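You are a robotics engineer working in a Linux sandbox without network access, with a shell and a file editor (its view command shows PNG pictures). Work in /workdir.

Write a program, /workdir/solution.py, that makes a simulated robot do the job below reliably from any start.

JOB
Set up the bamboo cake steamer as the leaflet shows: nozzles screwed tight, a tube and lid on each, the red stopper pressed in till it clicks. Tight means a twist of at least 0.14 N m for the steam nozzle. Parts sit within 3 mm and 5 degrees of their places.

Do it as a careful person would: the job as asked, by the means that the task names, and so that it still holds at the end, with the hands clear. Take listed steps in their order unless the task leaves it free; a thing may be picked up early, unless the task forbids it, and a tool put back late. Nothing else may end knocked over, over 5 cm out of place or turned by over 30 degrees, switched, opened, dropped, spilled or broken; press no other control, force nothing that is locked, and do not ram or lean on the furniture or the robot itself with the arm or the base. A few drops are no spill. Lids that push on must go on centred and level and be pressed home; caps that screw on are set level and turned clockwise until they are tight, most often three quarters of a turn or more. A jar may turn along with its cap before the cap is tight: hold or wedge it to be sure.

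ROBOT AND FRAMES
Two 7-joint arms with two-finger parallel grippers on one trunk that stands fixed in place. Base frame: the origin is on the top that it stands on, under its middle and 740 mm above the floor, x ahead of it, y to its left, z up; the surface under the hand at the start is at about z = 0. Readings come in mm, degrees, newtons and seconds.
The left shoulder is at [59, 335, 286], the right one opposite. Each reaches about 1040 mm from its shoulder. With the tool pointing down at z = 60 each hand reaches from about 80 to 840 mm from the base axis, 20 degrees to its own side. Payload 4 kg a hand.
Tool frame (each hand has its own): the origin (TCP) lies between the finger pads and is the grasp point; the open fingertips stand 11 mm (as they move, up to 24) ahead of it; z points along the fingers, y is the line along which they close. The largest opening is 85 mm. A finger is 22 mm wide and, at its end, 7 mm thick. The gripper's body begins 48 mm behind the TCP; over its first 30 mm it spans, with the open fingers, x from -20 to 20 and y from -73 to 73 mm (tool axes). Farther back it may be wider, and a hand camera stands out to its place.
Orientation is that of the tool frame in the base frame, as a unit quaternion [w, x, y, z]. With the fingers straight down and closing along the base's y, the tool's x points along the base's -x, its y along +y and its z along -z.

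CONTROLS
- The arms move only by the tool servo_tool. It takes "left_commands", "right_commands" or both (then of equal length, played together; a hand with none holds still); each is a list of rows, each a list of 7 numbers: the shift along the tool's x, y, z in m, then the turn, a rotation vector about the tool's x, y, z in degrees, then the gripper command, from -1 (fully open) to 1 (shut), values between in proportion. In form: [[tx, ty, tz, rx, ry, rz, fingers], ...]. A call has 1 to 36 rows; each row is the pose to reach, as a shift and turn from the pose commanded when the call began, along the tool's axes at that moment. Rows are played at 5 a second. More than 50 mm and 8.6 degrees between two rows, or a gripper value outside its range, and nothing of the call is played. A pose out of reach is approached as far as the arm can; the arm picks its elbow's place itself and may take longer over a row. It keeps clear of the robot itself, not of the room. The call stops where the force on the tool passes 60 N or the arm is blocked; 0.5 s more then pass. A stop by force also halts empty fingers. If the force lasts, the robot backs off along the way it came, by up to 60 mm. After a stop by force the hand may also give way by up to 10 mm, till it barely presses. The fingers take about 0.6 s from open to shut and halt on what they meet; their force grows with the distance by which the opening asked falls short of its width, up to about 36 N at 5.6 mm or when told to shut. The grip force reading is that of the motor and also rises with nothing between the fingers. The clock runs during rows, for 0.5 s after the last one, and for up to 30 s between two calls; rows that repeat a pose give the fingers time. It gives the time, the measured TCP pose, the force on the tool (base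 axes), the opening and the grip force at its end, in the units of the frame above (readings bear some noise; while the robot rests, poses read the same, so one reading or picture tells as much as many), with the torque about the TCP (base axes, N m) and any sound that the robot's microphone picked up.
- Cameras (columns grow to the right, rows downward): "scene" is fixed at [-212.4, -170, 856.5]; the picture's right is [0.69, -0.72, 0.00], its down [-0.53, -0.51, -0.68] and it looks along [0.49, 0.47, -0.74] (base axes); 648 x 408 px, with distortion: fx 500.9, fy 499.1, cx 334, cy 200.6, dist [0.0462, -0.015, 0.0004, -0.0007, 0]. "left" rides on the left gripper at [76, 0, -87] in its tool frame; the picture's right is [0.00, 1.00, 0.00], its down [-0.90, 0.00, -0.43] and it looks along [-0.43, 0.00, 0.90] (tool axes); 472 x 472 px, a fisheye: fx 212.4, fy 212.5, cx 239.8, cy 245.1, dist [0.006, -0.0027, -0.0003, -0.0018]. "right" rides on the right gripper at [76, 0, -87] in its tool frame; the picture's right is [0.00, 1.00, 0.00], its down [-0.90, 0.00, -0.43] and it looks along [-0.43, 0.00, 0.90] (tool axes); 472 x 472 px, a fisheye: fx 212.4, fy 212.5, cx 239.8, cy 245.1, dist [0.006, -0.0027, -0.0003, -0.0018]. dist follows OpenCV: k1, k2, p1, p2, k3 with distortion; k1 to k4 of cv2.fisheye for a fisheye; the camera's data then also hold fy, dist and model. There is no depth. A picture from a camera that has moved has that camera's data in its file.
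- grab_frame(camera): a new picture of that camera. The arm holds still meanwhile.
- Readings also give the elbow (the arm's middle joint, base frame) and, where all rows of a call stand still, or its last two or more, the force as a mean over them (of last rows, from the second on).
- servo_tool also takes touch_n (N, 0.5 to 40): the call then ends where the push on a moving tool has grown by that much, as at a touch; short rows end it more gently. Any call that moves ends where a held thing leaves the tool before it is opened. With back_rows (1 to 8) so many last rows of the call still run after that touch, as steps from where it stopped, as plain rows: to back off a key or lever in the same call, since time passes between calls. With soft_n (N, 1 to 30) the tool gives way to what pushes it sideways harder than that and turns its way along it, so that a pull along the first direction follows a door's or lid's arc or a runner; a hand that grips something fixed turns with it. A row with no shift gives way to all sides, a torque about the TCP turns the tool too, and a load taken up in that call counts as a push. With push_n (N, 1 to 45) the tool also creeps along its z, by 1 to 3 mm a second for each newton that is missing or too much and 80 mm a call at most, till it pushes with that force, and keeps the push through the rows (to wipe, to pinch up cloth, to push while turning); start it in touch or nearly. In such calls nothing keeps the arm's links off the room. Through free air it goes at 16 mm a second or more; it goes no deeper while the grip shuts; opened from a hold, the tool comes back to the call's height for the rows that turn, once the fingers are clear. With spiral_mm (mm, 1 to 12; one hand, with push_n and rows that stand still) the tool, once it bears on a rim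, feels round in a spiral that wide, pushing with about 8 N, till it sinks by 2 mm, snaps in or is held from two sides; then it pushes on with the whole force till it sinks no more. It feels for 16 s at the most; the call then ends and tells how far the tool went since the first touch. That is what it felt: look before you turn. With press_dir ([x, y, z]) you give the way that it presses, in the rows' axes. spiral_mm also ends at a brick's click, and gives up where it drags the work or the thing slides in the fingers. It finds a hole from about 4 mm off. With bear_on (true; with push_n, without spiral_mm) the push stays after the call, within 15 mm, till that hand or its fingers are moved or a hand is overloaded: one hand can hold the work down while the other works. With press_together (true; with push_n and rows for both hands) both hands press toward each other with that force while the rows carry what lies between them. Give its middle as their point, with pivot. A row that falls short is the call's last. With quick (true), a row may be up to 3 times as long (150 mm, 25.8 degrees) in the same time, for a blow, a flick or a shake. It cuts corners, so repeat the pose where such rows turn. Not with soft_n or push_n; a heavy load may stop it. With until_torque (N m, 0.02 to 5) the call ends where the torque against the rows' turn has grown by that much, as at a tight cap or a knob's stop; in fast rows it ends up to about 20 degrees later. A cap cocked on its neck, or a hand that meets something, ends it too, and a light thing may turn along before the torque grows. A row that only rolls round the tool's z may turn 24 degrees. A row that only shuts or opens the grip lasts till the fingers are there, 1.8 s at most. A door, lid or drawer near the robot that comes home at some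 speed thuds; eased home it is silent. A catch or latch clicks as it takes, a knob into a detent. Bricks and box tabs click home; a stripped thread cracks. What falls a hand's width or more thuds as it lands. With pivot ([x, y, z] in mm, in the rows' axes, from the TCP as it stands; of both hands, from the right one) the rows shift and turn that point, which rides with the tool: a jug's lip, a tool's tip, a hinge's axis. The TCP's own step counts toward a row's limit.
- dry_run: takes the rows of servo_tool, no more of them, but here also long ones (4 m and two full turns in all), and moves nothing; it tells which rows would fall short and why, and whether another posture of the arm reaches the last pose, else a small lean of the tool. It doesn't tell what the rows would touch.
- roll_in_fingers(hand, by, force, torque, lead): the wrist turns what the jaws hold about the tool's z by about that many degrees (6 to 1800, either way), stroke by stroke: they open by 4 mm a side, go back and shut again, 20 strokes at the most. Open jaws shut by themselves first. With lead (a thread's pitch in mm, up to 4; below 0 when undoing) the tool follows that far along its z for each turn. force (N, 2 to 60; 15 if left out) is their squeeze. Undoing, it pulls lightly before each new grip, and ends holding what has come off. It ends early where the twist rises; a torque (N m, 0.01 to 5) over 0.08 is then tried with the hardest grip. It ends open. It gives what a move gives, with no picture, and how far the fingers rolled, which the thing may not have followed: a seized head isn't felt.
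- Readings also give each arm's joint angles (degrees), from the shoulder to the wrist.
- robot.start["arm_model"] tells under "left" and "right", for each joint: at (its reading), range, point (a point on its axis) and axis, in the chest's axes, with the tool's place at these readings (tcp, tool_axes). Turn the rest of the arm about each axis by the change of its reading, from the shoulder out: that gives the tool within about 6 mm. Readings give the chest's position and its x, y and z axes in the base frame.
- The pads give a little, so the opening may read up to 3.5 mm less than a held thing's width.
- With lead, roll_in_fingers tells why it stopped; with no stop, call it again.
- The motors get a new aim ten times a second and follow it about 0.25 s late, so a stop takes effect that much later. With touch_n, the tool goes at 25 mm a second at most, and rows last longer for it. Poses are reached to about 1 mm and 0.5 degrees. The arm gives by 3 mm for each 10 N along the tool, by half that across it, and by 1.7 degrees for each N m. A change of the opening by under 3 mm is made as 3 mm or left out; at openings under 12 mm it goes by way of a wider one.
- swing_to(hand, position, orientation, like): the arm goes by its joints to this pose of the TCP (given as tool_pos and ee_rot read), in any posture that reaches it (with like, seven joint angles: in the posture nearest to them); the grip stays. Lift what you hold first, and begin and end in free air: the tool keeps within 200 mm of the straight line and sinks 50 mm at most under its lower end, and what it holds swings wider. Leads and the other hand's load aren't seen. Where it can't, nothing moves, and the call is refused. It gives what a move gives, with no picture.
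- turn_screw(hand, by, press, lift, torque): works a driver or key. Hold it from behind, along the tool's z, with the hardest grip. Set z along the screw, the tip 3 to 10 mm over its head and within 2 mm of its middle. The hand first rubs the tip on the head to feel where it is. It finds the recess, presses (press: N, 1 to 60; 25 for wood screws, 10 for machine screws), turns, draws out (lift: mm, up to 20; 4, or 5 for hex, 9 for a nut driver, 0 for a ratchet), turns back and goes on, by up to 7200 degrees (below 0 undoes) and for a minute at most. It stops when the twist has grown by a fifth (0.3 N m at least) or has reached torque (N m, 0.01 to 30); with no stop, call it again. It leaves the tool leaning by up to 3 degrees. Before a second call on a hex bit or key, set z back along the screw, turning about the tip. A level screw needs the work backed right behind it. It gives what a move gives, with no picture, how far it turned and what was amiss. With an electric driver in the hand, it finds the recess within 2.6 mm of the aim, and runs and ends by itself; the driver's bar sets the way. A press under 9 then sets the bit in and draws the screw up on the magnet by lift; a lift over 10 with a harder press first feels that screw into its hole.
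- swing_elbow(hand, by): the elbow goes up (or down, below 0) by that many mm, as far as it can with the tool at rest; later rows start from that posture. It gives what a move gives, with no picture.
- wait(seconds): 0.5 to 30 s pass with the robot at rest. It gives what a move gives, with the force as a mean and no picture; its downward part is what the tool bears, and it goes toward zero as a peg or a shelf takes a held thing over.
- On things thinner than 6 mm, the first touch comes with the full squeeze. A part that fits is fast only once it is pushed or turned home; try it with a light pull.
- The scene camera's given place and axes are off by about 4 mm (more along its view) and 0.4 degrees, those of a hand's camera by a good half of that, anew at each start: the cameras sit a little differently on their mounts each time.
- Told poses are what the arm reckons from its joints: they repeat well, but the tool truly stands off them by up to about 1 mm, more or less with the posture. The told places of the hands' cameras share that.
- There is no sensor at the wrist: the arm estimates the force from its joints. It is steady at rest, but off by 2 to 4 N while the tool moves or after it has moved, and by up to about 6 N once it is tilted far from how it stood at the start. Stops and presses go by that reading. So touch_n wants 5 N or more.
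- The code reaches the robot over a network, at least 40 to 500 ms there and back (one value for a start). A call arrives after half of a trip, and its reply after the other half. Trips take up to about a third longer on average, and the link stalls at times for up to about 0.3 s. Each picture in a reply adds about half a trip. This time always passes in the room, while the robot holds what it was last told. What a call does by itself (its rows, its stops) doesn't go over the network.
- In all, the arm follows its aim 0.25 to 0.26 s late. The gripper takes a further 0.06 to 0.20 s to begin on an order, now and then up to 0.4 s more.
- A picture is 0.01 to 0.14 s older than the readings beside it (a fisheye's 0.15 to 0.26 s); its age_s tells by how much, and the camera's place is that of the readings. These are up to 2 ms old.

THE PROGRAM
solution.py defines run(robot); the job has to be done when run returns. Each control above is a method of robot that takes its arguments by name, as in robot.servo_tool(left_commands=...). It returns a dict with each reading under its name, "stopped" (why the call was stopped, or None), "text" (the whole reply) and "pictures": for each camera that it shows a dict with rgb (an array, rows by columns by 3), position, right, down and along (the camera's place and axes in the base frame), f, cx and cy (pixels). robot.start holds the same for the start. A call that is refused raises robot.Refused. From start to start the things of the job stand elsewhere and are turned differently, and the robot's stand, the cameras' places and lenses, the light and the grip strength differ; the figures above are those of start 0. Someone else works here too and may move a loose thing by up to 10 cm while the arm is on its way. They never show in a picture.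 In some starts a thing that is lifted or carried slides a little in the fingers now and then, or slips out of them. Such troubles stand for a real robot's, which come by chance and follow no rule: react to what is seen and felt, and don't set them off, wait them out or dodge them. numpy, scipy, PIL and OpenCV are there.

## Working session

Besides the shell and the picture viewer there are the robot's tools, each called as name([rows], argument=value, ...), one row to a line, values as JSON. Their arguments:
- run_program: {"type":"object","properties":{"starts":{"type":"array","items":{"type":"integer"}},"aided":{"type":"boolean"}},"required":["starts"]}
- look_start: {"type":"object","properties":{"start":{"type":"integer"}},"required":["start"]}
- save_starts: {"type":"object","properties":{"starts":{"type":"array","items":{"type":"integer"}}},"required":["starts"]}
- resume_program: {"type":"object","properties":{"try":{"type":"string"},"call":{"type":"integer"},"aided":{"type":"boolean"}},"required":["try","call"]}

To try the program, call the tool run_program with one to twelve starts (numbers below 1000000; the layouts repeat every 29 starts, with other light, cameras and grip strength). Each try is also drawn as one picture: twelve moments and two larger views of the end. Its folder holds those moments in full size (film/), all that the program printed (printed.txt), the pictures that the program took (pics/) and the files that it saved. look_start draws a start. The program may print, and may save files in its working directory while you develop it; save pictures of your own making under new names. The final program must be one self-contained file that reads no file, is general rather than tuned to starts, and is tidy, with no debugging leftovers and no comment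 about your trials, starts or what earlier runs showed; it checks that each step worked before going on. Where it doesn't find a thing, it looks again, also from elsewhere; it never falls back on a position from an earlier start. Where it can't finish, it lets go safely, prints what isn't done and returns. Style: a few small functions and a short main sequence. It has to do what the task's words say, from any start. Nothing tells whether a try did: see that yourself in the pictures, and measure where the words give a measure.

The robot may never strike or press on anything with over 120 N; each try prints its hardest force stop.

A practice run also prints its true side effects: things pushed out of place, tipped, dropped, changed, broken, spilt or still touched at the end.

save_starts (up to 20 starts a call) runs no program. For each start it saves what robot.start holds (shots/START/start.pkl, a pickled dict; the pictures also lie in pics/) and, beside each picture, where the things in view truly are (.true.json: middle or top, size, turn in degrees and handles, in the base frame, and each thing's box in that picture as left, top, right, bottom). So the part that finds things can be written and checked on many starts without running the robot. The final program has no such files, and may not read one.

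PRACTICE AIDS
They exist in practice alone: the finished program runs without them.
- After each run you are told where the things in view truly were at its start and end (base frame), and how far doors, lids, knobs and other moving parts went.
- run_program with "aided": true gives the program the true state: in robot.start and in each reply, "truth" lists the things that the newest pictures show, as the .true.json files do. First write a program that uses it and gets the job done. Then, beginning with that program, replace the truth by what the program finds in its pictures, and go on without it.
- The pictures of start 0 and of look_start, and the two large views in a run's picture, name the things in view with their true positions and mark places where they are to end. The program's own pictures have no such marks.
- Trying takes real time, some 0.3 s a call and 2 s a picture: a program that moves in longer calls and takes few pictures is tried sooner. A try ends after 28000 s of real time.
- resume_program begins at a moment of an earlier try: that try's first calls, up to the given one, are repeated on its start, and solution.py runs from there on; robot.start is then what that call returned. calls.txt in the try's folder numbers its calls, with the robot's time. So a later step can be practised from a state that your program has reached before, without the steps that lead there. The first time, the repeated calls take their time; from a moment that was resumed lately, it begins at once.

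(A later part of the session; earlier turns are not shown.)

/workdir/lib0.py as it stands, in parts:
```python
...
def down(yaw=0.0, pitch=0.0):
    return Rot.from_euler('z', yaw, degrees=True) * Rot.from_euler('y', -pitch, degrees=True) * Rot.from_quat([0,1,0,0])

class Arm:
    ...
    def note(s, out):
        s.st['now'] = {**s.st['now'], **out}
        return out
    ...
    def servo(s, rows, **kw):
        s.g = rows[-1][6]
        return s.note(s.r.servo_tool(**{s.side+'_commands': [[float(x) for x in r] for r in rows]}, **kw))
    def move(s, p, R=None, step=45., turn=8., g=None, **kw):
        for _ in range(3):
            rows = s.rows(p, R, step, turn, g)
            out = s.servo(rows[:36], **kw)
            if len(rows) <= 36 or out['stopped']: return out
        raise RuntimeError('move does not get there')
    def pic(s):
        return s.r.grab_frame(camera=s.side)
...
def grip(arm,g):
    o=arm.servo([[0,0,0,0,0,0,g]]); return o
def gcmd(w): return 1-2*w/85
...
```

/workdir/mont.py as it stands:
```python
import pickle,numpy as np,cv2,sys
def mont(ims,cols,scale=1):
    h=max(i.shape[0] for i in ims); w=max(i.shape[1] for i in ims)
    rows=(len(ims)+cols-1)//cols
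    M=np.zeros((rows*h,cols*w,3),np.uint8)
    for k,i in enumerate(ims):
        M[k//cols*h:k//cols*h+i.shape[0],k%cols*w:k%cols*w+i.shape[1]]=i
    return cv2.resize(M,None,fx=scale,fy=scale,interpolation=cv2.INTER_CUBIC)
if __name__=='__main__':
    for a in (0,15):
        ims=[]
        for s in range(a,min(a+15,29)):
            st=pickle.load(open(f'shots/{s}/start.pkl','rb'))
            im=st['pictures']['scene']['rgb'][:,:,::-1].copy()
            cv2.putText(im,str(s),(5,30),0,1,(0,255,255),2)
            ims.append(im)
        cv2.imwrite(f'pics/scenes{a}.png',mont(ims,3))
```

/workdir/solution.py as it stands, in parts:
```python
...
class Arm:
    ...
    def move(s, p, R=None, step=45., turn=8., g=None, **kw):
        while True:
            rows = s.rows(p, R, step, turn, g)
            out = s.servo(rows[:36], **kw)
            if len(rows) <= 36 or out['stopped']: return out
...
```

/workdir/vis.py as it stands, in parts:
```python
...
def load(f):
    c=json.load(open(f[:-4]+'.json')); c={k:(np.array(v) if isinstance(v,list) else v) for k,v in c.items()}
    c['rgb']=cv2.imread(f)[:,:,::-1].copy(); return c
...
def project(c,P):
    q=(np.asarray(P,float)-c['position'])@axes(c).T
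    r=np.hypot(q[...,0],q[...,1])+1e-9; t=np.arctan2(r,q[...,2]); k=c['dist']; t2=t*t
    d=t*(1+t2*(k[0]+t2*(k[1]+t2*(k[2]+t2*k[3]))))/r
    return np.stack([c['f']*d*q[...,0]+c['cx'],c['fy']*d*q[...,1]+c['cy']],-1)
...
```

run_program(starts=[24], aided=true)

```text
start 24: the program did not end by itself; ended at 23495 s after 21456 calls; force stops 0; side effects: putu tube2 is still touched; picture: runs/007_start24/film.png
truly, at the start (base frame, mm): steam chest middle [445.0, 145.0, 48.0], turned -98.0 degrees; bamboo tube middle [362.0, 432.0, 40.0], turned -11.0 degrees; tube lid middle [180.0, -117.0, 17.0], turned 41.0 degrees; bamboo tube middle [191.0, 404.0, 40.0], turned 38.0 degrees; tube lid middle [290.0, -112.0, 17.0], turned -14.0 degrees; bamboo tube middle [420.0, -197.0, 40.0], turned -164.0 degrees; tube lid middle [486.0, 390.0, 17.0], turned 85.0 degrees; steam nozzle middle [233.0, 62.0, 14.0], turned -132.0 degrees; steam nozzle middle [279.0, -25.0, 14.0], turned -83.0 degrees; steam nozzle middle [357.0, 510.0, 14.0], turned -11.0 degrees; filler stopper middle [257.0, 201.0, 15.0], turned -87.0 degrees; leaflet middle [692.0, 45.0, 133.0], turned -90.0 degrees; grated palm sugar jar middle [710.0, 470.0, 55.0], turned -96.0 degrees
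truly, at the end (base frame, mm): steam chest middle [445.0, 144.0, 48.0], turned -98.0 degrees; bamboo tube middle [362.0, 432.0, 40.0], turned -11.0 degrees; tube lid middle [180.0, -117.0, 17.0], turned 41.0 degrees; bamboo tube middle [191.0, 404.0, 40.0], turned 38.0 degrees; tube lid middle [290.0, -112.0, 17.0], turned -14.0 degrees; bamboo tube middle [385.0, -4.0, 123.0], turned -124.0 degrees; tube lid middle [486.0, 390.0, 17.0], turned 85.0 degrees; steam nozzle middle [438.0, 93.0, 95.0], turned -39.0 degrees; steam nozzle middle [279.0, -25.0, 14.0], turned -83.0 degrees; steam nozzle middle [357.0, 510.0, 14.0], turned -11.0 degrees; filler stopper middle [428.0, 20.0, 98.0], turned -81.0 degrees; leaflet middle [692.0, 45.0, 133.0], turned -90.0 degrees; grated palm sugar jar middle [710.0, 470.0, 55.0], turned -96.0 degrees; coarse rice flour box middle [730.0, 600.0, 80.0], turned -82.0 degrees
and): the force on the tool changed by as much as was asked; the commanded pose now lies on the row's line, as far along as the tool got {'stopped in row 8 (right hand)': "the force on the tool changed by as much as was asked; the commanded pose now lies on the row's line, as far along as the tool got"}
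   true {'name': 'steam nozzle', 'centre': [438.0, 93.0, 99.0], 'size': [43.0, 41.0, 27.0], 'yaw': -132.0, 'tilt': 0, 'foot_top_z': [86.0, 113.0]}
spiral 88.4 [437.5, 93.0, 115.3] F [8.3, -6.6, 9.7] T [0.04, -0.22, -0.13] op 29.1 34.7 J7 76.7 None {'the right tool went since the first touch': [-0.2, 0.2, -2.1]}
   true {'name': 'steam nozzle', 'centre': [438.0, 93.0, 99.0], 'size': [43.0, 41.0, 27.0], 'yaw': -131.0, 'tilt': 0, 'foot_top_z': [86.0, 113.0]}
roll 153.3 [436.2, 93.5, 111.6] F [-0.3, 1.0, 2.2] T [-0.19, -0.24, -0.09] op 44.5 0.2 J7 -172.5 None {'fingers rolled': 1000.0, 'strokes': 6}
clock: 153.3
left_tool_pos: [380.0, 480.4, 329.9]
left_ee_rot: [-0.002, 0.385, 0.923, 0.001]
left_contact_force: [-0.3, 0.3, -0.1]
left_mean force: [-0.26, 0.28, -0.07]
left_wrist_torque: [0.12, -0.17, -0.03]
left_opening: 85.3
left_gripper_force: 0.1
left_joint angles: [-28.0, 6.4, -3.2, 95.5, 0.5, 78.2, -110.0]
left_elbow: [98.9, 356.9, 704.0]
right_tool_pos: [436.2, 93.5, 111.6]
right_ee_rot: [0.004, -0.289, 0.957, -0.006]
right_contact_force: [-0.3, 1.0, 2.2]
right_mean force: [0.18, 1.09, 1.57]
right_wrist_torque: [-0.19, -0.24, -0.09]
right_opening: 44.5
right_gripper_force: 0.2
right_joint angles: [69.2, 49.3, 39.8, 77.1, -31.5, 64.7, -172.5]
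right_elbow: [179.8, -31.9, 557.0]
chest position: [0.0, -0.2, 285.8]
chest axes: [[1.0, 0.0, 0.0], [0.0, 1.0, 0.0], [0.0, 0.0, 1.0]]
fingers rolled: 1000.0
strokes: 6
   true {'name': 'steam nozzle', 'centre': [438.0, 93.0, 95.0], 'size': [43.0, 41.0, 27.0], 'yaw': -38.0, 'tilt': 0, 'foot_top_z': [82.0, 109.0]}
open 154.7 [436.2, 93.5, 111.6] F [-0.1, 1.0, 2.2] T [-0.18, -0.21, -0.09] op 60.3 0.1 J7 -172.5 None {}
   true {'name': 'steam nozzle', 'centre': [438.0, 93.0, 95.0], 'size': [43.0, 41.0, 27.0], 'yaw': -38.0, 'tilt': 0, 'foot_top_z': [82.0, 109.0]}
grip 164.4 [420.2, -196.3, 72.1] F [0.2, 0.3, 2.1] T [0.01, -0.11, -0.23] op 41.6 34.7 J7 -172.5 None {}
above 169.7 [420.3, -175.0, 237.1] F [0.9, 0.3, 0.7] T [-0.12, -0.03, -0.14] op 41.6 34.9 J7 -175.2 None {'right hand out of reach, approached as far as the arm can': 'row 1 (row 1: joint 6, 7 at its end (1 is at the shoulder); short by 38.0 mm and 0.0 degrees)'}
```

```bash
cd /workdir; grep -vE "^(left_|right_|chest|clock)" $(ls -d runs/* | tail -1)/printed.txt | cut -c1-420
```

```text
like [ 37.  -1.   0. 103.  -0.  78.  98.] 0.0
swing t 3.0 [299.9, -150.8, 329.7] [-0.002, 0.383, 0.924, 0.0] F [0.9, 1.2, 1.4] T [-0.15, 0.13, -0.21] op 85.3 0.2 J [30.3, -0.8, -5.9, 103.2, -0.3, 77.7, 98.9] None
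like [ -25.    6.    0.   96.   -0.   78. -110.] 0.0
swing t 16.9 [380.0, 480.4, 329.9] [-0.002, 0.384, 0.923, 0.001] F [-0.1, 0.3, -0.3] T [0.11, -0.19, -0.04] op 85.3 0.0 J [-28.1, 6.4, -3.2, 95.5, 0.5, 78.2, -110.0] None
grip 24.5 [257.5, 200.7, 36.7] F [1.7, 0.7, 2.0] T [-0.06, 0.17, -0.11] op 32.0 34.8 J7 56.3 None {}
above 32.0 [426.7, 17.5, 135.0] F [0.6, 0.2, 1.3] T [-0.05, 0.06, -0.04] op 31.7 35.0 J7 84.3 None {}
touch 35.1 [427.9, 19.0, 120.1] F [3.2, 1.7, 2.4] T [-0.16, 0.18, -0.08] op 31.7 34.9 J7 83.5 stopped in row 11 (right hand): the force on the tool changed by as much as was asked; the commanded pose now lies on the row's line, as far along as the tool got {'stopped in row 11 (right hand)': "the force on the tool changed by as much as was asked; the commanded pose now lies on the row's line, as far along as the tool 
   true {'name': 'filler stopper', 'centre': [428.0, 19.0, 99.0], 'size': [32.0, 32.0, 29.0], 'yaw': -82.0, 'tilt': 1, 'foot_top_z': [84.0, 114.0]}
push 10 37.2 [428.3, 19.3, 118.9] F [2.7, 2.3, 11.3] T [-0.27, 0.34, -0.03] op 31.7 33.9 J7 83.5 None {'heard': 'snap'}
push 15 39.1 [428.3, 19.4, 119.0] F [2.2, 2.2, 14.8] T [-0.42, 0.39, -0.08] op 31.7 34.5 J7 83.3 None {}
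push 20 41.0 [428.2, 19.4, 118.9] F [0.9, 0.8, 20.2] T [-0.39, 0.37, -0.07] op 31.7 34.4 J7 83.3 None {}
push 25 43.1 [428.2, 19.4, 118.9] F [-0.5, -0.5, 25.4] T [-0.41, 0.36, -0.08] op 31.7 34.4 J7 83.2 None {}
push 30 45.0 [428.2, 19.3, 118.8] F [-1.6, -1.8, 29.3] T [-0.39, 0.34, -0.05] op 31.7 34.7 J7 83.2 None {}
push 35 46.8 [428.2, 19.3, 118.6] F [-3.9, -3.7, 36.1] T [-0.39, 0.34, -0.08] op 31.7 34.7 J7 83.2 None {}
push 40 48.7 [428.3, 19.1, 111.4] F [-4.2, -4.5, 32.5] T [-0.3, 0.14, -0.28] op 31.2 34.9 J7 83.0 None {}
right joints allow a turn about the tool's z of: [310.0, -130.0]
   true {'name': 'filler stopper', 'centre': [428.0, 20.0, 98.0], 'size': [32.0, 32.0, 29.0], 'yaw': -81.0, 'tilt': 0, 'foot_top_z': [83.0, 112.0]}
open 50.7 [428.4, 19.2, 110.3] F [0.7, 0.5, 1.4] T [-0.17, -0.05, -0.26] op 60.1 0.1 J7 82.9 None {}
   true {'name': 'filler stopper', 'centre': [428.0, 20.0, 98.0], 'size': [32.0, 32.0, 29.0], 'yaw': -81.0, 'tilt': 0, 'foot_top_z': [83.0, 112.0]}
grip 60.6 [233.3, 62.1, 31.4] F [1.0, 1.5, 3.2] T [-0.18, 0.16, 0.0] op 29.1 34.9 J7 54.2 None {}
above 68.2 [437.9, 91.8, 128.8] F [0.3, 1.2, -0.1] T [-0.22, -0.02, -0.01] op 29.1 34.6 J7 78.9 None {}
touch 70.8 [437.8, 92.8, 117.6] F [3.1, 4.0, 2.7] T [-0.15, 0.18, -0.19] op 29.1 34.9 J7 78.7 stopped in row 8 (right hand): the force on the tool changed by as much as was asked; the commanded pose now lies on the row's line, as far along as the tool got {'stopped in row 8 (right hand)': "the force on the tool changed by as much as was asked; the commanded pose now lies on the row's line, as far along as the tool go
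   true {'name': 'steam nozzle', 'centre': [438.0, 93.0, 99.0], 'size': [43.0, 41.0, 27.0], 'yaw': -132.0, 'tilt': 0, 'foot_top_z': [86.0, 113.0]}
spiral 88.4 [437.5, 93.0, 115.3] F [8.3, -6.6, 9.7] T [0.04, -0.22, -0.13] op 29.1 34.7 J7 76.7 None {'the right tool went since the first touch': [-0.2, 0.2, -2.1]}
   true {'name': 'steam nozzle', 'centre': [438.0, 93.0, 99.0], 'size': [43.0, 41.0, 27.0], 'yaw': -131.0, 'tilt': 0, 'foot_top_z': [86.0, 113.0]}
roll 153.3 [436.2, 93.5, 111.6] F [-0.3, 1.0, 2.2] T [-0.19, -0.24, -0.09] op 44.5 0.2 J7 -172.5 None {'fingers rolled': 1000.0, 'strokes': 6}
fingers rolled: 1000.0
strokes: 6
   true {'name': 'steam nozzle', 'centre': [438.0, 93.0, 95.0], 'size': [43.0, 41.0, 27.0], 'yaw': -38.0, 'tilt': 0, 'foot_top_z': [82.0, 109.0]}
open 154.7 [436.2, 93.5, 111.6] F [-0.1, 1.0, 2.2] T [-0.18, -0.21, -0.09] op 60.3 0.1 J7 -172.5 None {}
   true {'name': 'steam nozzle', 'centre': [438.0, 93.0, 95.0], 'size': [43.0, 41.0, 27.0], 'yaw': -38.0, 'tilt': 0, 'foot_top_z': [82.0, 109.0]}
grip 164.4 [420.2, -196.3, 72.1] F [0.2, 0.3, 2.1] T [0.01, -0.11, -0.23] op 41.6 34.7 J7 -172.5 None {}
above 169.7 [420.3, -175.0, 237.1] F [0.9, 0.3, 0.7] T [-0.12, -0.03, -0.14] op 41.6 34.9 J7 -175.2 None {'right hand out of reach, approached as far as the arm can': 'row 1 (row 1: joint 6, 7 at its end (1 is at the shoulder); short by 38.0 mm and 0.0 degrees)'}
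```

```bash
cd /workdir; sed -n '40,52p' runs/007_start24/calls.txt; du -sh runs/007_start24; ls runs/007_start24/pics | grep png | tr '\n' ' '
python3 - <<'E'
s=open('/workdir/lib0.py').read()
s=s.replace("        while True:\n            rows = s.rows","        for _ in range(3):\n            rows = s.rows")
s=s.replace("            if len(rows) <= 36 or out['stopped']: return out\n","            if len(rows) <= 36 or out['stopped']: return out\n        raise RuntimeError('move does not get there')\n")
open('/workdir/lib0.py','w').write(s)
E
```

```text
40 88.4 s servo_tool
41 88.6 s grab_frame
42 153.3 s roll_in_fingers
43 153.5 s grab_frame
44 154.7 s servo_tool
45 156.8 s servo_tool
46 157.0 s grab_frame
47 159.2 s servo_tool
48 160.4 s servo_tool
49 161.8 s servo_tool
50 162.7 s servo_tool
51 164.4 s servo_tool
52 166.7 s servo_tool
10M	runs/007_start24
000_left.png 000_right.png 000_scene.png 013_right.png 016_right.png 019_right.png 029_right.png 033_right.png 043_right.png 047_right.png 049_right.png 052_right.png 055_right.png 058_right.png 067_right.png 070_right.png 
```

```bash
cd /workdir; cat >> lib0.py <<'E'

class Budget:
    def __init__(s,robot,n): s._r,s._n=robot,n; s.start=robot.start; s.Refused=robot.Refused
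    def __getattr__(s,k):
        f=getattr(s._r,k)
        def call(**kw):
            s._n-=1
            if s._n<0: raise SystemExit('budget')
            return f(**kw)
        return call
BASE={'stopped','text','clock','pictures','truth','chest position','chest axes'}
def extra(o):
    return {k:v for k,v in o.items() if k not in BASE and not k.startswith('left_') and not k.startswith('right_') and 'joints allow' not in k and not k.startswith('stopped in')}
def log(tag,n,h='right'):
    print(tag,n['clock'],n[h+'_tool_pos'],'F',n[h+'_contact_force'],'T',n[h+'_wrist_torque'],'op',n[h+'_opening'],'J7',n[h+'_joint angles'][6],(n['stopped'] or '')[:70],extra(n))
def truth(arm,name,near):
    o=arm.pic()
    for t in o['truth']:
        if t['name']==name and np.linalg.norm(np.array(t['centre'][:2])-near)<30: print('   true',t['centre'],t['yaw'],t['tilt'],t['foot_top_z'])
E
cat lib0.py > solution.py; cat >> solution.py <<'E'
import time
def run(robot):
    robot=Budget(robot,80)
    st={'now':robot.start}
    R=Arm(robot,'right',st); t=np.array([438,93.])
    t0=time.time()
    o=R.note(robot.roll_in_fingers(hand='right',by=1080,force=20,torque=0.22,lead=1.5)); log('roll',o)
    print('real',time.time()-t0)
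    truth(R,'steam nozzle',t)
    R.g=gcmd(45)
    log('back',R.servo([[0,0,0,0,0,-20*k,R.g] for k in range(1,4)]))
    log('free fwd',R.servo([[0,0,0,0,0,10*k,R.g] for k in range(1,3)]))
    log('free fwd',R.servo([[0,0,0,0,0,2,R.g]]))
    log('grip',grip(R,1))
    for k in range(14):
        log('step',R.servo([[0,0,0,0,0,2.5,1]]))
        if k%2: truth(R,'steam nozzle',t)
    print('real',time.time()-t0)
E
```

```text
(no output)
```

resume_program(try="runs/007_start24", call=42, aided=true)

```text
start 24: the program ran to its end; ended at 196 s after 27 calls; force stops 0; side effects: putu nozzle0 is still touched; picture: runs/008_start24/film.png
truly, at the start (base frame, mm): steam chest middle [445.0, 145.0, 48.0], turned -98.0 degrees; bamboo tube middle [362.0, 432.0, 40.0], turned -11.0 degrees; tube lid middle [180.0, -117.0, 17.0], turned 41.0 degrees; bamboo tube middle [191.0, 404.0, 40.0], turned 38.0 degrees; tube lid middle [290.0, -112.0, 17.0], turned -14.0 degrees; bamboo tube middle [420.0, -197.0, 40.0], turned -164.0 degrees; tube lid middle [486.0, 390.0, 17.0], turned 85.0 degrees; steam nozzle middle [233.0, 62.0, 14.0], turned -132.0 degrees; steam nozzle middle [279.0, -25.0, 14.0], turned -83.0 degrees; steam nozzle middle [357.0, 510.0, 14.0], turned -11.0 degrees; filler stopper middle [257.0, 201.0, 15.0], turned -87.0 degrees; leaflet middle [692.0, 45.0, 133.0], turned -90.0 degrees; grated palm sugar jar middle [710.0, 470.0, 55.0], turned -96.0 degrees
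truly, at the end (base frame, mm): steam chest middle [445.0, 144.0, 48.0], turned -98.0 degrees; bamboo tube middle [362.0, 432.0, 40.0], turned -11.0 degrees; tube lid middle [180.0, -117.0, 17.0], turned 41.0 degrees; bamboo tube middle [191.0, 404.0, 40.0], turned 38.0 degrees; tube lid middle [290.0, -112.0, 17.0], turned -14.0 degrees; bamboo tube middle [420.0, -197.0, 40.0], turned -164.0 degrees; tube lid middle [486.0, 390.0, 17.0], turned 85.0 degrees; steam nozzle middle [438.0, 93.0, 95.0], turned -132.0 degrees; steam nozzle middle [279.0, -25.0, 14.0], turned -83.0 degrees; steam nozzle middle [357.0, 510.0, 14.0], turned -11.0 degrees; filler stopper middle [428.0, 20.0, 98.0], turned -81.0 degrees; leaflet middle [692.0, 45.0, 133.0], turned -90.0 degrees; grated palm sugar jar middle [710.0, 470.0, 55.0], turned -96.0 degrees; coarse rice flour box middle [730.0, 600.0, 80.0], turned -82.0 degrees
roll 176.6 [436.7, 94.1, 110.5] F [0.0, 0.3, 1.5] T [0.05, -0.13, -0.14] op 42.4 J7 -95.8 the twist at the wrist rose to the torque asked for {'fingers rolled': 71.0, 'strokes': 3}
real 20.26958656311035
   true [438.0, 93.0, 95.0] -129.0 0 [81.0, 108.0]
back 178.2 [436.7, 94.2, 110.4] F [1.2, 0.8, 1.4] T [-0.16, 0.14, -0.17] op 45.5 J7 -61.2  {}
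free fwd 179.5 [436.9, 93.9, 110.4] F [-0.7, 1.4, 0.0] T [-0.17, -0.08, -0.09] op 45.5 J7 -78.0  {}
free fwd 180.3 [436.7, 94.2, 110.4] F [0.6, 0.5, 2.1] T [-0.08, 0.1, -0.04] op 45.5 J7 -79.6  {}
grip 181.6 [436.7, 94.1, 110.6] F [0.3, 0.4, 2.1] T [-0.05, 0.04, -0.06] op 28.3 J7 -79.6  {}
step 182.5 [437.0, 94.0, 110.6] F [0.6, -0.5, 2.0] T [0.16, 0.03, 0.14] op 28.3 J7 -81.4  {}
step 183.4 [437.0, 94.0, 110.6] F [1.8, 0.3, 2.1] T [-0.01, 0.19, 0.2] op 28.3 J7 -83.3  {}
   true [438.0, 93.0, 95.0] -132.0 0 [81.0, 108.0]
step 184.5 [436.5, 94.2, 110.6] F [-0.4, 0.1, 1.2] T [-0.08, -0.07, 0.44] op 28.1 J7 -85.4  {}
step 185.4 [436.8, 94.1, 110.6] F [2.6, -0.7, 2.2] T [0.15, 0.21, 0.57] op 28.3 J7 -87.2  {}
   true [438.0, 93.0, 95.0] -132.0 0 [81.0, 108.0]
step 186.6 [436.7, 94.1, 110.5] F [0.0, 0.2, 1.4] T [-0.1, -0.03, 0.4] op 28.9 J7 -89.3  {}
step 187.5 [436.6, 94.2, 110.5] F [0.0, 0.1, 2.7] T [-0.13, -0.01, 0.28] op 28.9 J7 -91.4  {}
   true [438.0, 93.0, 95.0] -132.0 0 [81.0, 108.0]
step 188.7 [436.7, 94.2, 110.4] F [1.4, 0.9, 3.5] T [-0.16, 0.22, 0.25] op 29.1 J7 -93.5  {}
step 189.5 [436.7, 94.2, 110.4] F [0.2, 0.2, 0.7] T [-0.01, 0.16, 0.21] op 29.1 J7 -96.1  {}
   true [438.0, 93.0, 95.0] -132.0 0 [81.0, 108.0]
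step 190.7 [436.7, 94.2, 110.4] F [1.2, -0.5, 2.2] T [-0.01, 0.13, 0.23] op 29.1 J7 -98.2  {}
step 191.5 [436.5, 94.4, 110.3] F [2.2, -0.4, 1.3] T [-0.01, 0.37, 0.15] op 29.1 J7 -100.1  {}
   true [438.0, 93.0, 95.0] -132.0 0 [81.0, 108.0]
step 192.7 [436.8, 94.1, 110.3] F [0.9, 0.6, 2.7] T [-0.2, 0.07, 0.01] op 29.1 J7 -102.3  {}
step 193.6 [436.4, 94.6, 110.3] F [1.1, 0.0, 1.8] T [-0.11, 0.13, -0.01] op 29.1 J7 -104.6  {}
   true [438.0, 93.0, 95.0] -132.0 0 [81.0, 108.0]
step 194.8 [436.9, 94.1, 110.3] F [0.4, -0.3, 2.4] T [-0.05, 0.1, -0.11] op 28.9 J7 -106.8  {}
step 195.7 [437.2, 93.7, 110.4] F [1.4, -0.7, 1.3] T [-0.08, 0.18, -0.08] op 28.9 J7 -108.8  {}
   true [438.0, 93.0, 95.0] -132.0 0 [81.0, 108.0]
real 44.78172731399536
```

```bash
cd /workdir; cat $(ls -d runs/* | tail -1)/printed.txt | cut -c1-320
```

```text
roll 176.6 [436.7, 94.1, 110.5] F [0.0, 0.3, 1.5] T [0.05, -0.13, -0.14] op 42.4 J7 -95.8 the twist at the wrist rose to the torque asked for {'fingers rolled': 71.0, 'strokes': 3}
real 20.26958656311035
   true [438.0, 93.0, 95.0] -129.0 0 [81.0, 108.0]
back 178.2 [436.7, 94.2, 110.4] F [1.2, 0.8, 1.4] T [-0.16, 0.14, -0.17] op 45.5 J7 -61.2  {}
free fwd 179.5 [436.9, 93.9, 110.4] F [-0.7, 1.4, 0.0] T [-0.17, -0.08, -0.09] op 45.5 J7 -78.0  {}
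free fwd 180.3 [436.7, 94.2, 110.4] F [0.6, 0.5, 2.1] T [-0.08, 0.1, -0.04] op 45.5 J7 -79.6  {}
grip 181.6 [436.7, 94.1, 110.6] F [0.3, 0.4, 2.1] T [-0.05, 0.04, -0.06] op 28.3 J7 -79.6  {}
step 182.5 [437.0, 94.0, 110.6] F [0.6, -0.5, 2.0] T [0.16, 0.03, 0.14] op 28.3 J7 -81.4  {}
step 183.4 [437.0, 94.0, 110.6] F [1.8, 0.3, 2.1] T [-0.01, 0.19, 0.2] op 28.3 J7 -83.3  {}
   true [438.0, 93.0, 95.0] -132.0 0 [81.0, 108.0]
step 184.5 [436.5, 94.2, 110.6] F [-0.4, 0.1, 1.2] T [-0.08, -0.07, 0.44] op 28.1 J7 -85.4  {}
step 185.4 [436.8, 94.1, 110.6] F [2.6, -0.7, 2.2] T [0.15, 0.21, 0.57] op 28.3 J7 -87.2  {}
   true [438.0, 93.0, 95.0] -132.0 0 [81.0, 108.0]
step 186.6 [436.7, 94.1, 110.5] F [0.0, 0.2, 1.4] T [-0.1, -0.03, 0.4] op 28.9 J7 -89.3  {}
step 187.5 [436.6, 94.2, 110.5] F [0.0, 0.1, 2.7] T [-0.13, -0.01, 0.28] op 28.9 J7 -91.4  {}
   true [438.0, 93.0, 95.0] -132.0 0 [81.0, 108.0]
step 188.7 [436.7, 94.2, 110.4] F [1.4, 0.9, 3.5] T [-0.16, 0.22, 0.25] op 29.1 J7 -93.5  {}
step 189.5 [436.7, 94.2, 110.4] F [0.2, 0.2, 0.7] T [-0.01, 0.16, 0.21] op 29.1 J7 -96.1  {}
   true [438.0, 93.0, 95.0] -132.0 0 [81.0, 108.0]
step 190.7 [436.7, 94.2, 110.4] F [1.2, -0.5, 2.2] T [-0.01, 0.13, 0.23] op 29.1 J7 -98.2  {}
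step 191.5 [436.5, 94.4, 110.3] F [2.2, -0.4, 1.3] T [-0.01, 0.37, 0.15] op 29.1 J7 -100.1  {}
   true [438.0, 93.0, 95.0] -132.0 0 [81.0, 108.0]
step 192.7 [436.8, 94.1, 110.3] F [0.9, 0.6, 2.7] T [-0.2, 0.07, 0.01] op 29.1 J7 -102.3  {}
step 193.6 [436.4, 94.6, 110.3] F [1.1, 0.0, 1.8] T [-0.11, 0.13, -0.01] op 29.1 J7 -104.6  {}
   true [438.0, 93.0, 95.0] -132.0 0 [81.0, 108.0]
step 194.8 [436.9, 94.1, 110.3] F [0.4, -0.3, 2.4] T [-0.05, 0.1, -0.11] op 28.9 J7 -106.8  {}
step 195.7 [437.2, 93.7, 110.4] F [1.4, -0.7, 1.3] T [-0.08, 0.18, -0.08] op 28.9 J7 -108.8  {}
   true [438.0, 93.0, 95.0] -132.0 0 [81.0, 108.0]
real 44.78172731399536
```

```bash
cd /workdir
cat lib0.py > solution.py; cat >> solution.py <<'E'
import time
def run(robot):
    robot=Budget(robot,90)
    st={'now':robot.start}
    R=Arm(robot,'right',st); t=np.array([437.8,93.]); R.g=1
    t0=time.time()
    log('open',grip(R,gcmd(42))); truth(R,'steam nozzle',t)
    def j7(): return st['now']['right_joint angles'][6]
    def roll(a,g,tz=0,per=24,**kw):
        n=math.ceil(abs(a)/per)
        return R.servo([[0,0,tz/1000*k/n,0,0,a*k/n,g] for k in range(1,n+1)],**kw)
    for s,a in enumerate((300,300,300,90)):
        log('back',roll(j7()-150,gcmd(42)))
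        log('grip',grip(R,gcmd(26)))
        log('fwd',roll(a,gcmd(26),a/360*1.5,until_torque=.3))
        truth(R,'steam nozzle',t)
        if s<3: log('open',grip(R,gcmd(42)))
    for k in range(6):
        log('slow',roll(20,gcmd(26),.08,per=4,until_torque=.3)); truth(R,'steam nozzle',t)
        if st['now']['stopped']: break
    print(st['now']['text'])
    log('open',grip(R,gcmd(60)))
    print('real',time.time()-t0)
    R.move([*t,240],down(-45))
    for name,p,z,ze,off in (('bamboo tube',[420,-197],72,108,[1.5,0]),('tube lid',[290,-112],41.5,167,[0,1.5])):
        Rg=down(-45)
        R.move([*p,240],Rg)
        R.move([*p,z+60],Rg,g=gcmd(60))
        R.move([*p,z+5],Rg,step=20);R.move([*p,z],Rg,step=20)
        log('grip',grip(R,1));R.pic()
        R.move([*p,240],Rg)
        R.move([*t,240],Rg); R.pic()
        R.move([*(t+off),ze+z+6],Rg); log('above',R.move([*(t+off),ze+z+4],Rg)); truth(R,name,t)
        o=R.move([*(t+off),ze+z-28],Rg,step=3,touch_n=7); log('touch',o); truth(R,name,t)
        o=R.servo([[0,0,0,0,0,0,1]]*6,push_n=10); log('push',o)
        truth(R,name,t)
        log('open',grip(R,gcmd(60))); R.move([*t,280],Rg); truth(R,name,t)
    print('real',time.time()-t0)
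E
```

```text
(no output)
```

resume_program(try="runs/007_start24", call=39, aided=true)

```text
start 24: the program crashed; ended at 157 s after 50 calls; force stops 0; side effects: putu tube2 is still touched; picture: runs/009_start24/film.png
truly, at the start (base frame, mm): steam chest middle [445.0, 145.0, 48.0], turned -98.0 degrees; bamboo tube middle [362.0, 432.0, 40.0], turned -11.0 degrees; tube lid middle [180.0, -117.0, 17.0], turned 41.0 degrees; bamboo tube middle [191.0, 404.0, 40.0], turned 38.0 degrees; tube lid middle [290.0, -112.0, 17.0], turned -14.0 degrees; bamboo tube middle [420.0, -197.0, 40.0], turned -164.0 degrees; tube lid middle [486.0, 390.0, 17.0], turned 85.0 degrees; steam nozzle middle [233.0, 62.0, 14.0], turned -132.0 degrees; steam nozzle middle [279.0, -25.0, 14.0], turned -83.0 degrees; steam nozzle middle [357.0, 510.0, 14.0], turned -11.0 degrees; filler stopper middle [257.0, 201.0, 15.0], turned -87.0 degrees; leaflet middle [692.0, 45.0, 133.0], turned -90.0 degrees; grated palm sugar jar middle [710.0, 470.0, 55.0], turned -96.0 degrees
truly, at the end (base frame, mm): steam chest middle [445.0, 144.0, 48.0], turned -98.0 degrees; bamboo tube middle [362.0, 432.0, 40.0], turned -11.0 degrees; tube lid middle [180.0, -117.0, 17.0], turned 41.0 degrees; bamboo tube middle [191.0, 404.0, 40.0], turned 38.0 degrees; tube lid middle [290.0, -112.0, 17.0], turned -14.0 degrees; bamboo tube middle [419.0, -166.0, 199.0], turned -162.0 degrees; tube lid middle [486.0, 390.0, 17.0], turned 85.0 degrees; steam nozzle middle [438.0, 93.0, 95.0], turned -125.0 degrees; steam nozzle middle [279.0, -25.0, 14.0], turned -83.0 degrees; steam nozzle middle [357.0, 510.0, 14.0], turned -11.0 degrees; filler stopper middle [428.0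, 20.0, 98.0], turned -81.0 degrees; leaflet middle [692.0, 45.0, 133.0], turned -90.0 degrees; kopitiam cup middle [697.0, -432.0, 33.0], turned -60.0 degrees; grated palm sugar jar middle [710.0, 470.0, 55.0], turned -96.0 degrees; coarse rice flour box middle [730.0, 600.0, 80.0], turned -82.0 degrees
0] -28.0 0 [82.0, 109.0]
slow 125.7 [435.5, 92.8, 113.1] F [-1.4, 3.0, 2.6] T [-0.03, 0.03, -0.14] op 28.3 J7 -13.0  {}
   true [438.0, 93.0, 95.0] -48.0 0 [82.0, 109.0]
slow 127.7 [435.4, 93.2, 112.9] F [-1.5, 1.4, 2.0] T [0.37, 0.17, -0.2] op 28.3 J7 -30.3  {}
   true [438.0, 93.0, 95.0] -68.0 0 [82.0, 109.0]
slow 129.7 [435.4, 93.7, 112.8] F [-1.3, 5.8, 2.0] T [-0.07, -0.04, -0.14] op 28.3 J7 -46.6  {}
   true [438.0, 93.0, 95.0] -87.0 0 [82.0, 109.0]
slow 131.7 [435.7, 94.5, 112.6] F [-0.2, 5.3, 1.7] T [-0.11, 0.21, -0.01] op 28.3 J7 -64.2  {}
   true [438.0, 93.0, 95.0] -107.0 0 [81.0, 108.0]
slow 134.0 [436.2, 94.6, 112.5] F [-0.9, 4.3, 3.2] T [0.1, -0.16, 0.14] op 28.3 J7 -81.2  {}
   true [438.0, 93.0, 95.0] -125.0 0 [81.0, 108.0]
clock: 134.0
left_tool_pos: [380.1, 480.4, 329.9]
left_ee_rot: [-0.002, 0.385, 0.923, 0.001]
left_contact_force: [-0.3, 0.3, 0.0]
left_wrist_torque: [0.12, -0.17, -0.03]
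left_opening: 85.3
left_gripper_force: 0.1
left_joint angles: [-28.0, 6.4, -3.2, 95.5, 0.5, 78.2, -110.0]
left_elbow: [98.8, 356.9, 704.0]
right_tool_pos: [436.2, 94.6, 112.5]
right_ee_rot: [-0.003, 0.891, -0.453, -0.004]
right_contact_force: [-0.9, 4.3, 3.2]
right_wrist_torque: [0.1, -0.16, 0.14]
right_opening: 28.3
right_gripper_force: 18.8
right_joint angles: [66.5, 48.0, 35.2, 77.2, -29.2, 63.7, -81.2]
right_elbow: [191.9, -42.8, 564.0]
right joints allow a turn about the tool's z of: [110.0, -310.0]
chest position: [0.0, -0.2, 285.8]
chest axes: [[1.0, 0.0, 0.0], [0.0, 1.0, 0.0], [0.0, 0.0, 1.0]]
open 136.0 [436.2, 94.7, 112.5] F [0.8, 0.1, 3.4] T [-0.2, -0.05, -0.09] op 59.5 J7 -81.5  {}
real 77.95331501960754
grip 147.9 [419.9, -197.1, 72.4] F [0.6, 0.2, 2.3] T [-0.13, -0.01, -0.07] op 41.6 J7 -172.2  {}
above 152.7 [420.5, -174.5, 237.9] F [0.4, 1.4, 2.0] T [-0.21, -0.1, -0.08] op 41.6 J7 -175.6  {'right hand out of reach, approached as far as the arm can': 'row 1 (row 1: joint 6, 7 at its end (1 is at the shoulder); short by 38.0 mm and 0.0 degrees)'}
Traceback (most recent call last):
  File "solution.py", line 124, in run
    o=R.move([*(t+off),ze+z-28],Rg,step=3,touch_n=7); log('touch',o); truth(R,name,t)
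  File "solution.py", line 33, in move
    raise RuntimeError('move does not get there')
RuntimeError: move does not get there
```

```bash
cd /workdir; grep -vE "^(left_|right_|chest|clock)" $(ls -d runs/* | tail -1)/printed.txt | cut -c1-260
```

```text
open 72.2 [436.9, 92.4, 117.2] F [0.8, 0.1, 2.1] T [0.0, 0.06, -0.23] op 42.4 J7 78.7  {}
   true [438.0, 93.0, 99.0] -132.0 0 [86.0, 113.0]
back 74.1 [437.7, 90.8, 117.2] F [1.8, 1.3, 0.5] T [-0.13, 0.14, -0.2] op 42.4 J7 123.5  {}
grip 75.4 [436.8, 92.8, 117.2] F [1.1, 3.6, 2.6] T [-0.06, 0.02, -0.16] op 29.1 J7 123.4  {}
fwd 81.1 [436.8, 95.3, 115.7] F [-0.2, 6.2, 2.1] T [0.21, -0.13, -0.21] op 28.1 J7 -105.6  {}
   true [438.0, 93.0, 98.0] -58.0 0 [85.0, 112.0]
open 82.8 [436.9, 95.2, 115.7] F [1.5, 0.3, 2.2] T [-0.05, 0.21, -0.22] op 41.6 J7 -105.8  {}
back 87.2 [438.1, 91.6, 116.8] F [0.9, 0.3, 1.5] T [-0.1, -0.02, -0.22] op 41.6 J7 81.8  {}
grip 88.7 [437.9, 93.2, 116.6] F [1.5, 4.6, 1.7] T [-0.21, -0.13, -0.21] op 28.3 J7 81.7  {}
fwd 95.7 [436.1, 93.2, 114.8] F [1.2, 5.3, 2.2] T [-0.31, 0.11, -0.03] op 28.1 J7 -144.2  {}
   true [438.0, 93.0, 97.0] 6.0 0 [83.0, 110.0]
open 97.0 [437.2, 91.1, 114.9] F [0.0, -0.1, 2.0] T [-0.07, 0.03, -0.1] op 41.6 J7 -144.3  {}
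back 102.6 [436.7, 92.1, 114.9] F [1.1, 1.1, 2.3] T [-0.22, 0.08, -0.2] op 41.6 J7 71.5  {}
grip 103.7 [437.1, 93.6, 115.1] F [1.5, 2.4, 2.9] T [0.17, -0.27, -0.23] op 28.3 J7 71.5  {}
fwd 111.2 [435.5, 92.6, 113.6] F [-2.0, 0.8, 1.4] T [0.0, -0.15, -0.24] op 28.1 J7 -149.0  {}
   true [438.0, 93.0, 96.0] 72.0 0 [82.0, 109.0]
open 113.5 [437.1, 91.2, 113.3] F [-0.3, -0.2, 1.8] T [0.11, -0.06, -0.24] op 42.9 J7 -149.0  {}
back 118.4 [437.5, 91.2, 114.0] F [-0.1, 2.1, 2.1] T [-0.24, -0.14, -0.16] op 42.9 J7 74.5  {}
grip 119.5 [437.8, 93.3, 114.0] F [1.8, 4.0, 1.8] T [0.07, -0.06, -0.25] op 29.1 J7 74.6  {}
fwd 121.8 [436.4, 92.0, 113.3] F [-2.1, 1.7, 1.8] T [0.01, 0.03, -0.26] op 28.1 J7 21.8  {}
   true [438.0, 93.0, 95.0] -8.0 0 [82.0, 109.0]
slow 123.7 [435.8, 92.3, 113.2] F [-1.0, 3.0, 2.1] T [-0.16, 0.08, -0.1] op 28.1 J7 4.4  {}
   true [438.0, 93.0, 95.0] -28.0 0 [82.0, 109.0]
slow 125.7 [435.5, 92.8, 113.1] F [-1.4, 3.0, 2.6] T [-0.03, 0.03, -0.14] op 28.3 J7 -13.0  {}
   true [438.0, 93.0, 95.0] -48.0 0 [82.0, 109.0]
slow 127.7 [435.4, 93.2, 112.9] F [-1.5, 1.4, 2.0] T [0.37, 0.17, -0.2] op 28.3 J7 -30.3  {}
   true [438.0, 93.0, 95.0] -68.0 0 [82.0, 109.0]
slow 129.7 [435.4, 93.7, 112.8] F [-1.3, 5.8, 2.0] T [-0.07, -0.04, -0.14] op 28.3 J7 -46.6  {}
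   true [438.0, 93.0, 95.0] -87.0 0 [82.0, 109.0]
slow 131.7 [435.7, 94.5, 112.6] F [-0.2, 5.3, 1.7] T [-0.11, 0.21, -0.01] op 28.3 J7 -64.2  {}
   true [438.0, 93.0, 95.0] -107.0 0 [81.0, 108.0]
slow 134.0 [436.2, 94.6, 112.5] F [-0.9, 4.3, 3.2] T [0.1, -0.16, 0.14] op 28.3 J7 -81.2  {}
   true [438.0, 93.0, 95.0] -125.0 0 [81.0, 108.0]
right joints allow a turn about the tool's z of: [110.0, -310.0]
open 136.0 [436.2, 94.7, 112.5] F [0.8, 0.1, 3.4] T [-0.2, -0.05, -0.09] op 59.5 J7 -81.5  {}
real 77.95331501960754
grip 147.9 [419.9, -197.1, 72.4] F [0.6, 0.2, 2.3] T [-0.13, -0.01, -0.07] op 41.6 J7 -172.2  {}
above 152.7 [420.5, -174.5, 237.9] F [0.4, 1.4, 2.0] T [-0.21, -0.1, -0.08] op 41.6 J7 -175.6  {'right hand out of reach, approached as far as the arm can': 'row 1 (row 1: joint 6, 7 at its end (1 is at the shoulder); short by 38.0 mm and 0.0 degrees)'}
Traceback (most recent call last):
  File "solution.py", line 124, in run
    o=R.move([*(t+off),ze+z-28],Rg,step=3,touch_n=7); log('touch',o); truth(R,name,t)
  File "solution.py", line 33, in move
    raise RuntimeError('move does not get there')
RuntimeError: move does not get there
```

```bash
cd /workdir
cat > data.py <<'E'
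import pickle,json,glob,numpy as np
KIND={'bamboo tube':'tube','tube lid':'lid','steam nozzle':'nozzle','filler stopper':'stopper','steam chest':'chest'}
def start(s): return pickle.load(open(f'/workdir/shots/{s}/start.pkl','rb'))
def true(s):
    T={}
    for f in glob.glob(f'/workdir/shots/{s}/pics/*.true.json'):
        for t in json.load(open(f))['things']:
            T[(t['name'],tuple(t['centre']))]=t
    return [(KIND.get(t['name'],t['name']),np.array(t['centre']),t['yaw']) for t in T.values()]
E
python3 - <<'E'
from vis import *; from data import *
import PIL.Image
np.set_printoptions(precision=2,suppress=True,linewidth=150)
pts={}
tabs=[]
for s in range(29):
    st=start(s)
    for h in('left','right'):
        c=st['pictures'][h]; im=cv2.GaussianBlur(c['rgb'].astype(np.float32),(0,0),.7)+6
        lg=np.log(im); rb=lg[...,0]-lg[...,2]
        m=(rb<-.12)&(im.sum(2)>150)
        tab=np.median(lg[m],0); tabs.append([*np.exp(tab),m.mean()])
        f=lg-tab
        F=np.dstack([f[...,0]-f[...,2],f[...,0]-f[...,1],f.mean(2)])
        def add(k,P):
            uv=project(c,P).round().astype(int)
            ok=(np.hypot(uv[:,0]-240,uv[:,1]-240)<200)&(uv[:,1]<265)
            pts.setdefault(k,[]).append(F[uv[ok,1],uv[ok,0]])
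        A=np.linspace(0,6.28,12)[:,None]; ring=lambda r,z:np.hstack([r*np.cos(A),r*np.sin(A),z+0*A])
        for k,p,y in true(s):
            p=np.array([p[0],p[1],0])
            if np.linalg.norm(p[:2]-c['position'][:2])>330: continue
            if k=='nozzle': add(k,p+ring(6,27));add('flange',p+ring(17,5))
            if k=='tube': add(k,p+ring(17,40)); add('hole',p+ring(5,80))
            if k=='stopper': add(k,p+ring(9,27))
            if k=='lid': add('knob',p+ring(2,28)); add(k,p+ring(17,11))
            if k=='chest': add(k,p+ring(45,80))
            elif k in('lid','stopper','nozzle'): add('table',p+ring(33,0))
print(np.percentile(tabs,[0,10,50,90,100],axis=0))
for k,v in pts.items():
    v=np.vstack(v); print(k,len(v)); print(np.percentile(v,[2,10,50,90,98],axis=0).T)
E
```

```text
[[ 39.2   53.37  78.12   0.  ]
 [102.6  123.17 128.37   0.25]
 [122.61 147.53 157.34   0.32]
 [146.95 176.66 185.46   0.37]
 [167.75 196.71 207.72   0.39]]
chest 548
[[ 0.22  0.29  0.38  0.46  0.96]
 [ 0.16  0.19  0.2   0.23  0.42]
 [-0.18 -0.13  0.08  0.47  1.  ]]
tube 815
[[ 0.33  0.53  0.77  1.05  1.41]
 [ 0.15  0.22  0.31  0.39  0.47]
 [-1.6  -1.27 -0.39 -0.02  0.14]]
hole 750
[[ 0.39  0.52  0.99  1.31  1.58]
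 [ 0.18  0.25  0.38  0.46  0.5 ]
 [-2.04 -1.67 -1.31 -0.92 -0.69]]
knob 1066
[[ 0.27  0.29  0.36  0.44  0.48]
 [ 0.15  0.18  0.21  0.23  0.27]
 [-1.23 -1.06 -0.79 -0.39 -0.22]]
lid 1105
[[ 0.19  0.24  0.32  0.41  0.46]
 [ 0.11  0.15  0.19  0.21  0.23]
 [-0.58 -0.25  0.04  0.51  0.67]]
table 2500
[[-0.04 -0.02  0.01  0.15  0.64]
 [-0.02 -0.01  0.01  0.11  0.26]
 [-0.24 -0.16 -0.03  0.2   0.59]]
nozzle 893
[[ 0.35  0.69  1.3   1.58  1.78]
 [ 0.17  0.21  0.38  0.46  0.49]
 [-0.67 -0.55 -0.15  0.37  0.54]]
flange 934
[[ 0.27  0.51  1.07  1.57  1.96]
 [ 0.14  0.2   0.36  0.48  0.56]
 [-0.92 -0.73 -0.31  0.27  0.47]]
stopper 387
[[ 0.65  0.87  1.19  1.5   1.62]
 [ 0.61  0.78  1.05  1.28  1.36]
 [-0.69 -0.6  -0.41 -0.04  0.12]]
```

```bash
cd /workdir; cat > cls.py <<'E'
from vis import *; from data import *
from mont import mont
def feats(c):
    im=np.log(cv2.GaussianBlur(c['rgb'].astype(np.float32),(0,0),.7)+6)
    warm=im[...,0]-im[...,2]; v=im.mean(2)
    lit=v>np.percentile(v,85)-.7
    tab=np.median(im[lit&(warm<np.percentile(warm[lit],12)+.06)],0)
    f=im-tab
    return f[...,0]-f[...,2],f[...,0]-f[...,1],f.mean(2),tab
def lab(c):
    w,r,v,tab=feats(c)
    L=np.full(w.shape,1)
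    L[(w<.16)&(r<.1)]=0
    L[(v<-.55)&(L==1)]=2
    L[w>.62]=3
    L[(r>.55)&(r>.62*w)]=4
    return L,tab
PAL=np.array([[200,120,60],[200,200,200],[0,0,0],[0,200,255],[0,0,255]],np.uint8)
if __name__=='__main__':
    out=[]
    for s in range(29):
        for h in('left','right'):
            c=start(s)['pictures'][h]; L,tab=lab(c); out.append((tab[0]-tab[2],tab[1]-tab[2],tab.mean(),s,h))
    out.sort(); print([(round(float(a),2),round(float(b),2),round(float(v),2),s,h) for a,b,v,s,h in out[:3]+out[-3:]])
    ims=[]
    for a,b,v,s,h in [out[0],out[-1],out[-2],min(out,key=lambda o:o[2])]:
        c=start(s)['pictures'][h]; ims.append(np.vstack([c['rgb'][:340,:,::-1],PAL[lab(c)[0]][:340]]))
    cv2.imwrite('pics/a.png',mont(ims,4))
E
python3 cls.py
```

```text
[(-0.35, -0.11, 4.93, 13, 'right'), (-0.35, -0.09, 4.86, 9, 'left'), (-0.33, -0.09, 4.94, 2, 'left'), (-0.1, 0.01, 4.88, 22, 'right'), (-0.07, -0.01, 5.24, 18, 'right'), (-0.05, 0.03, 4.94, 22, 'left')]
```

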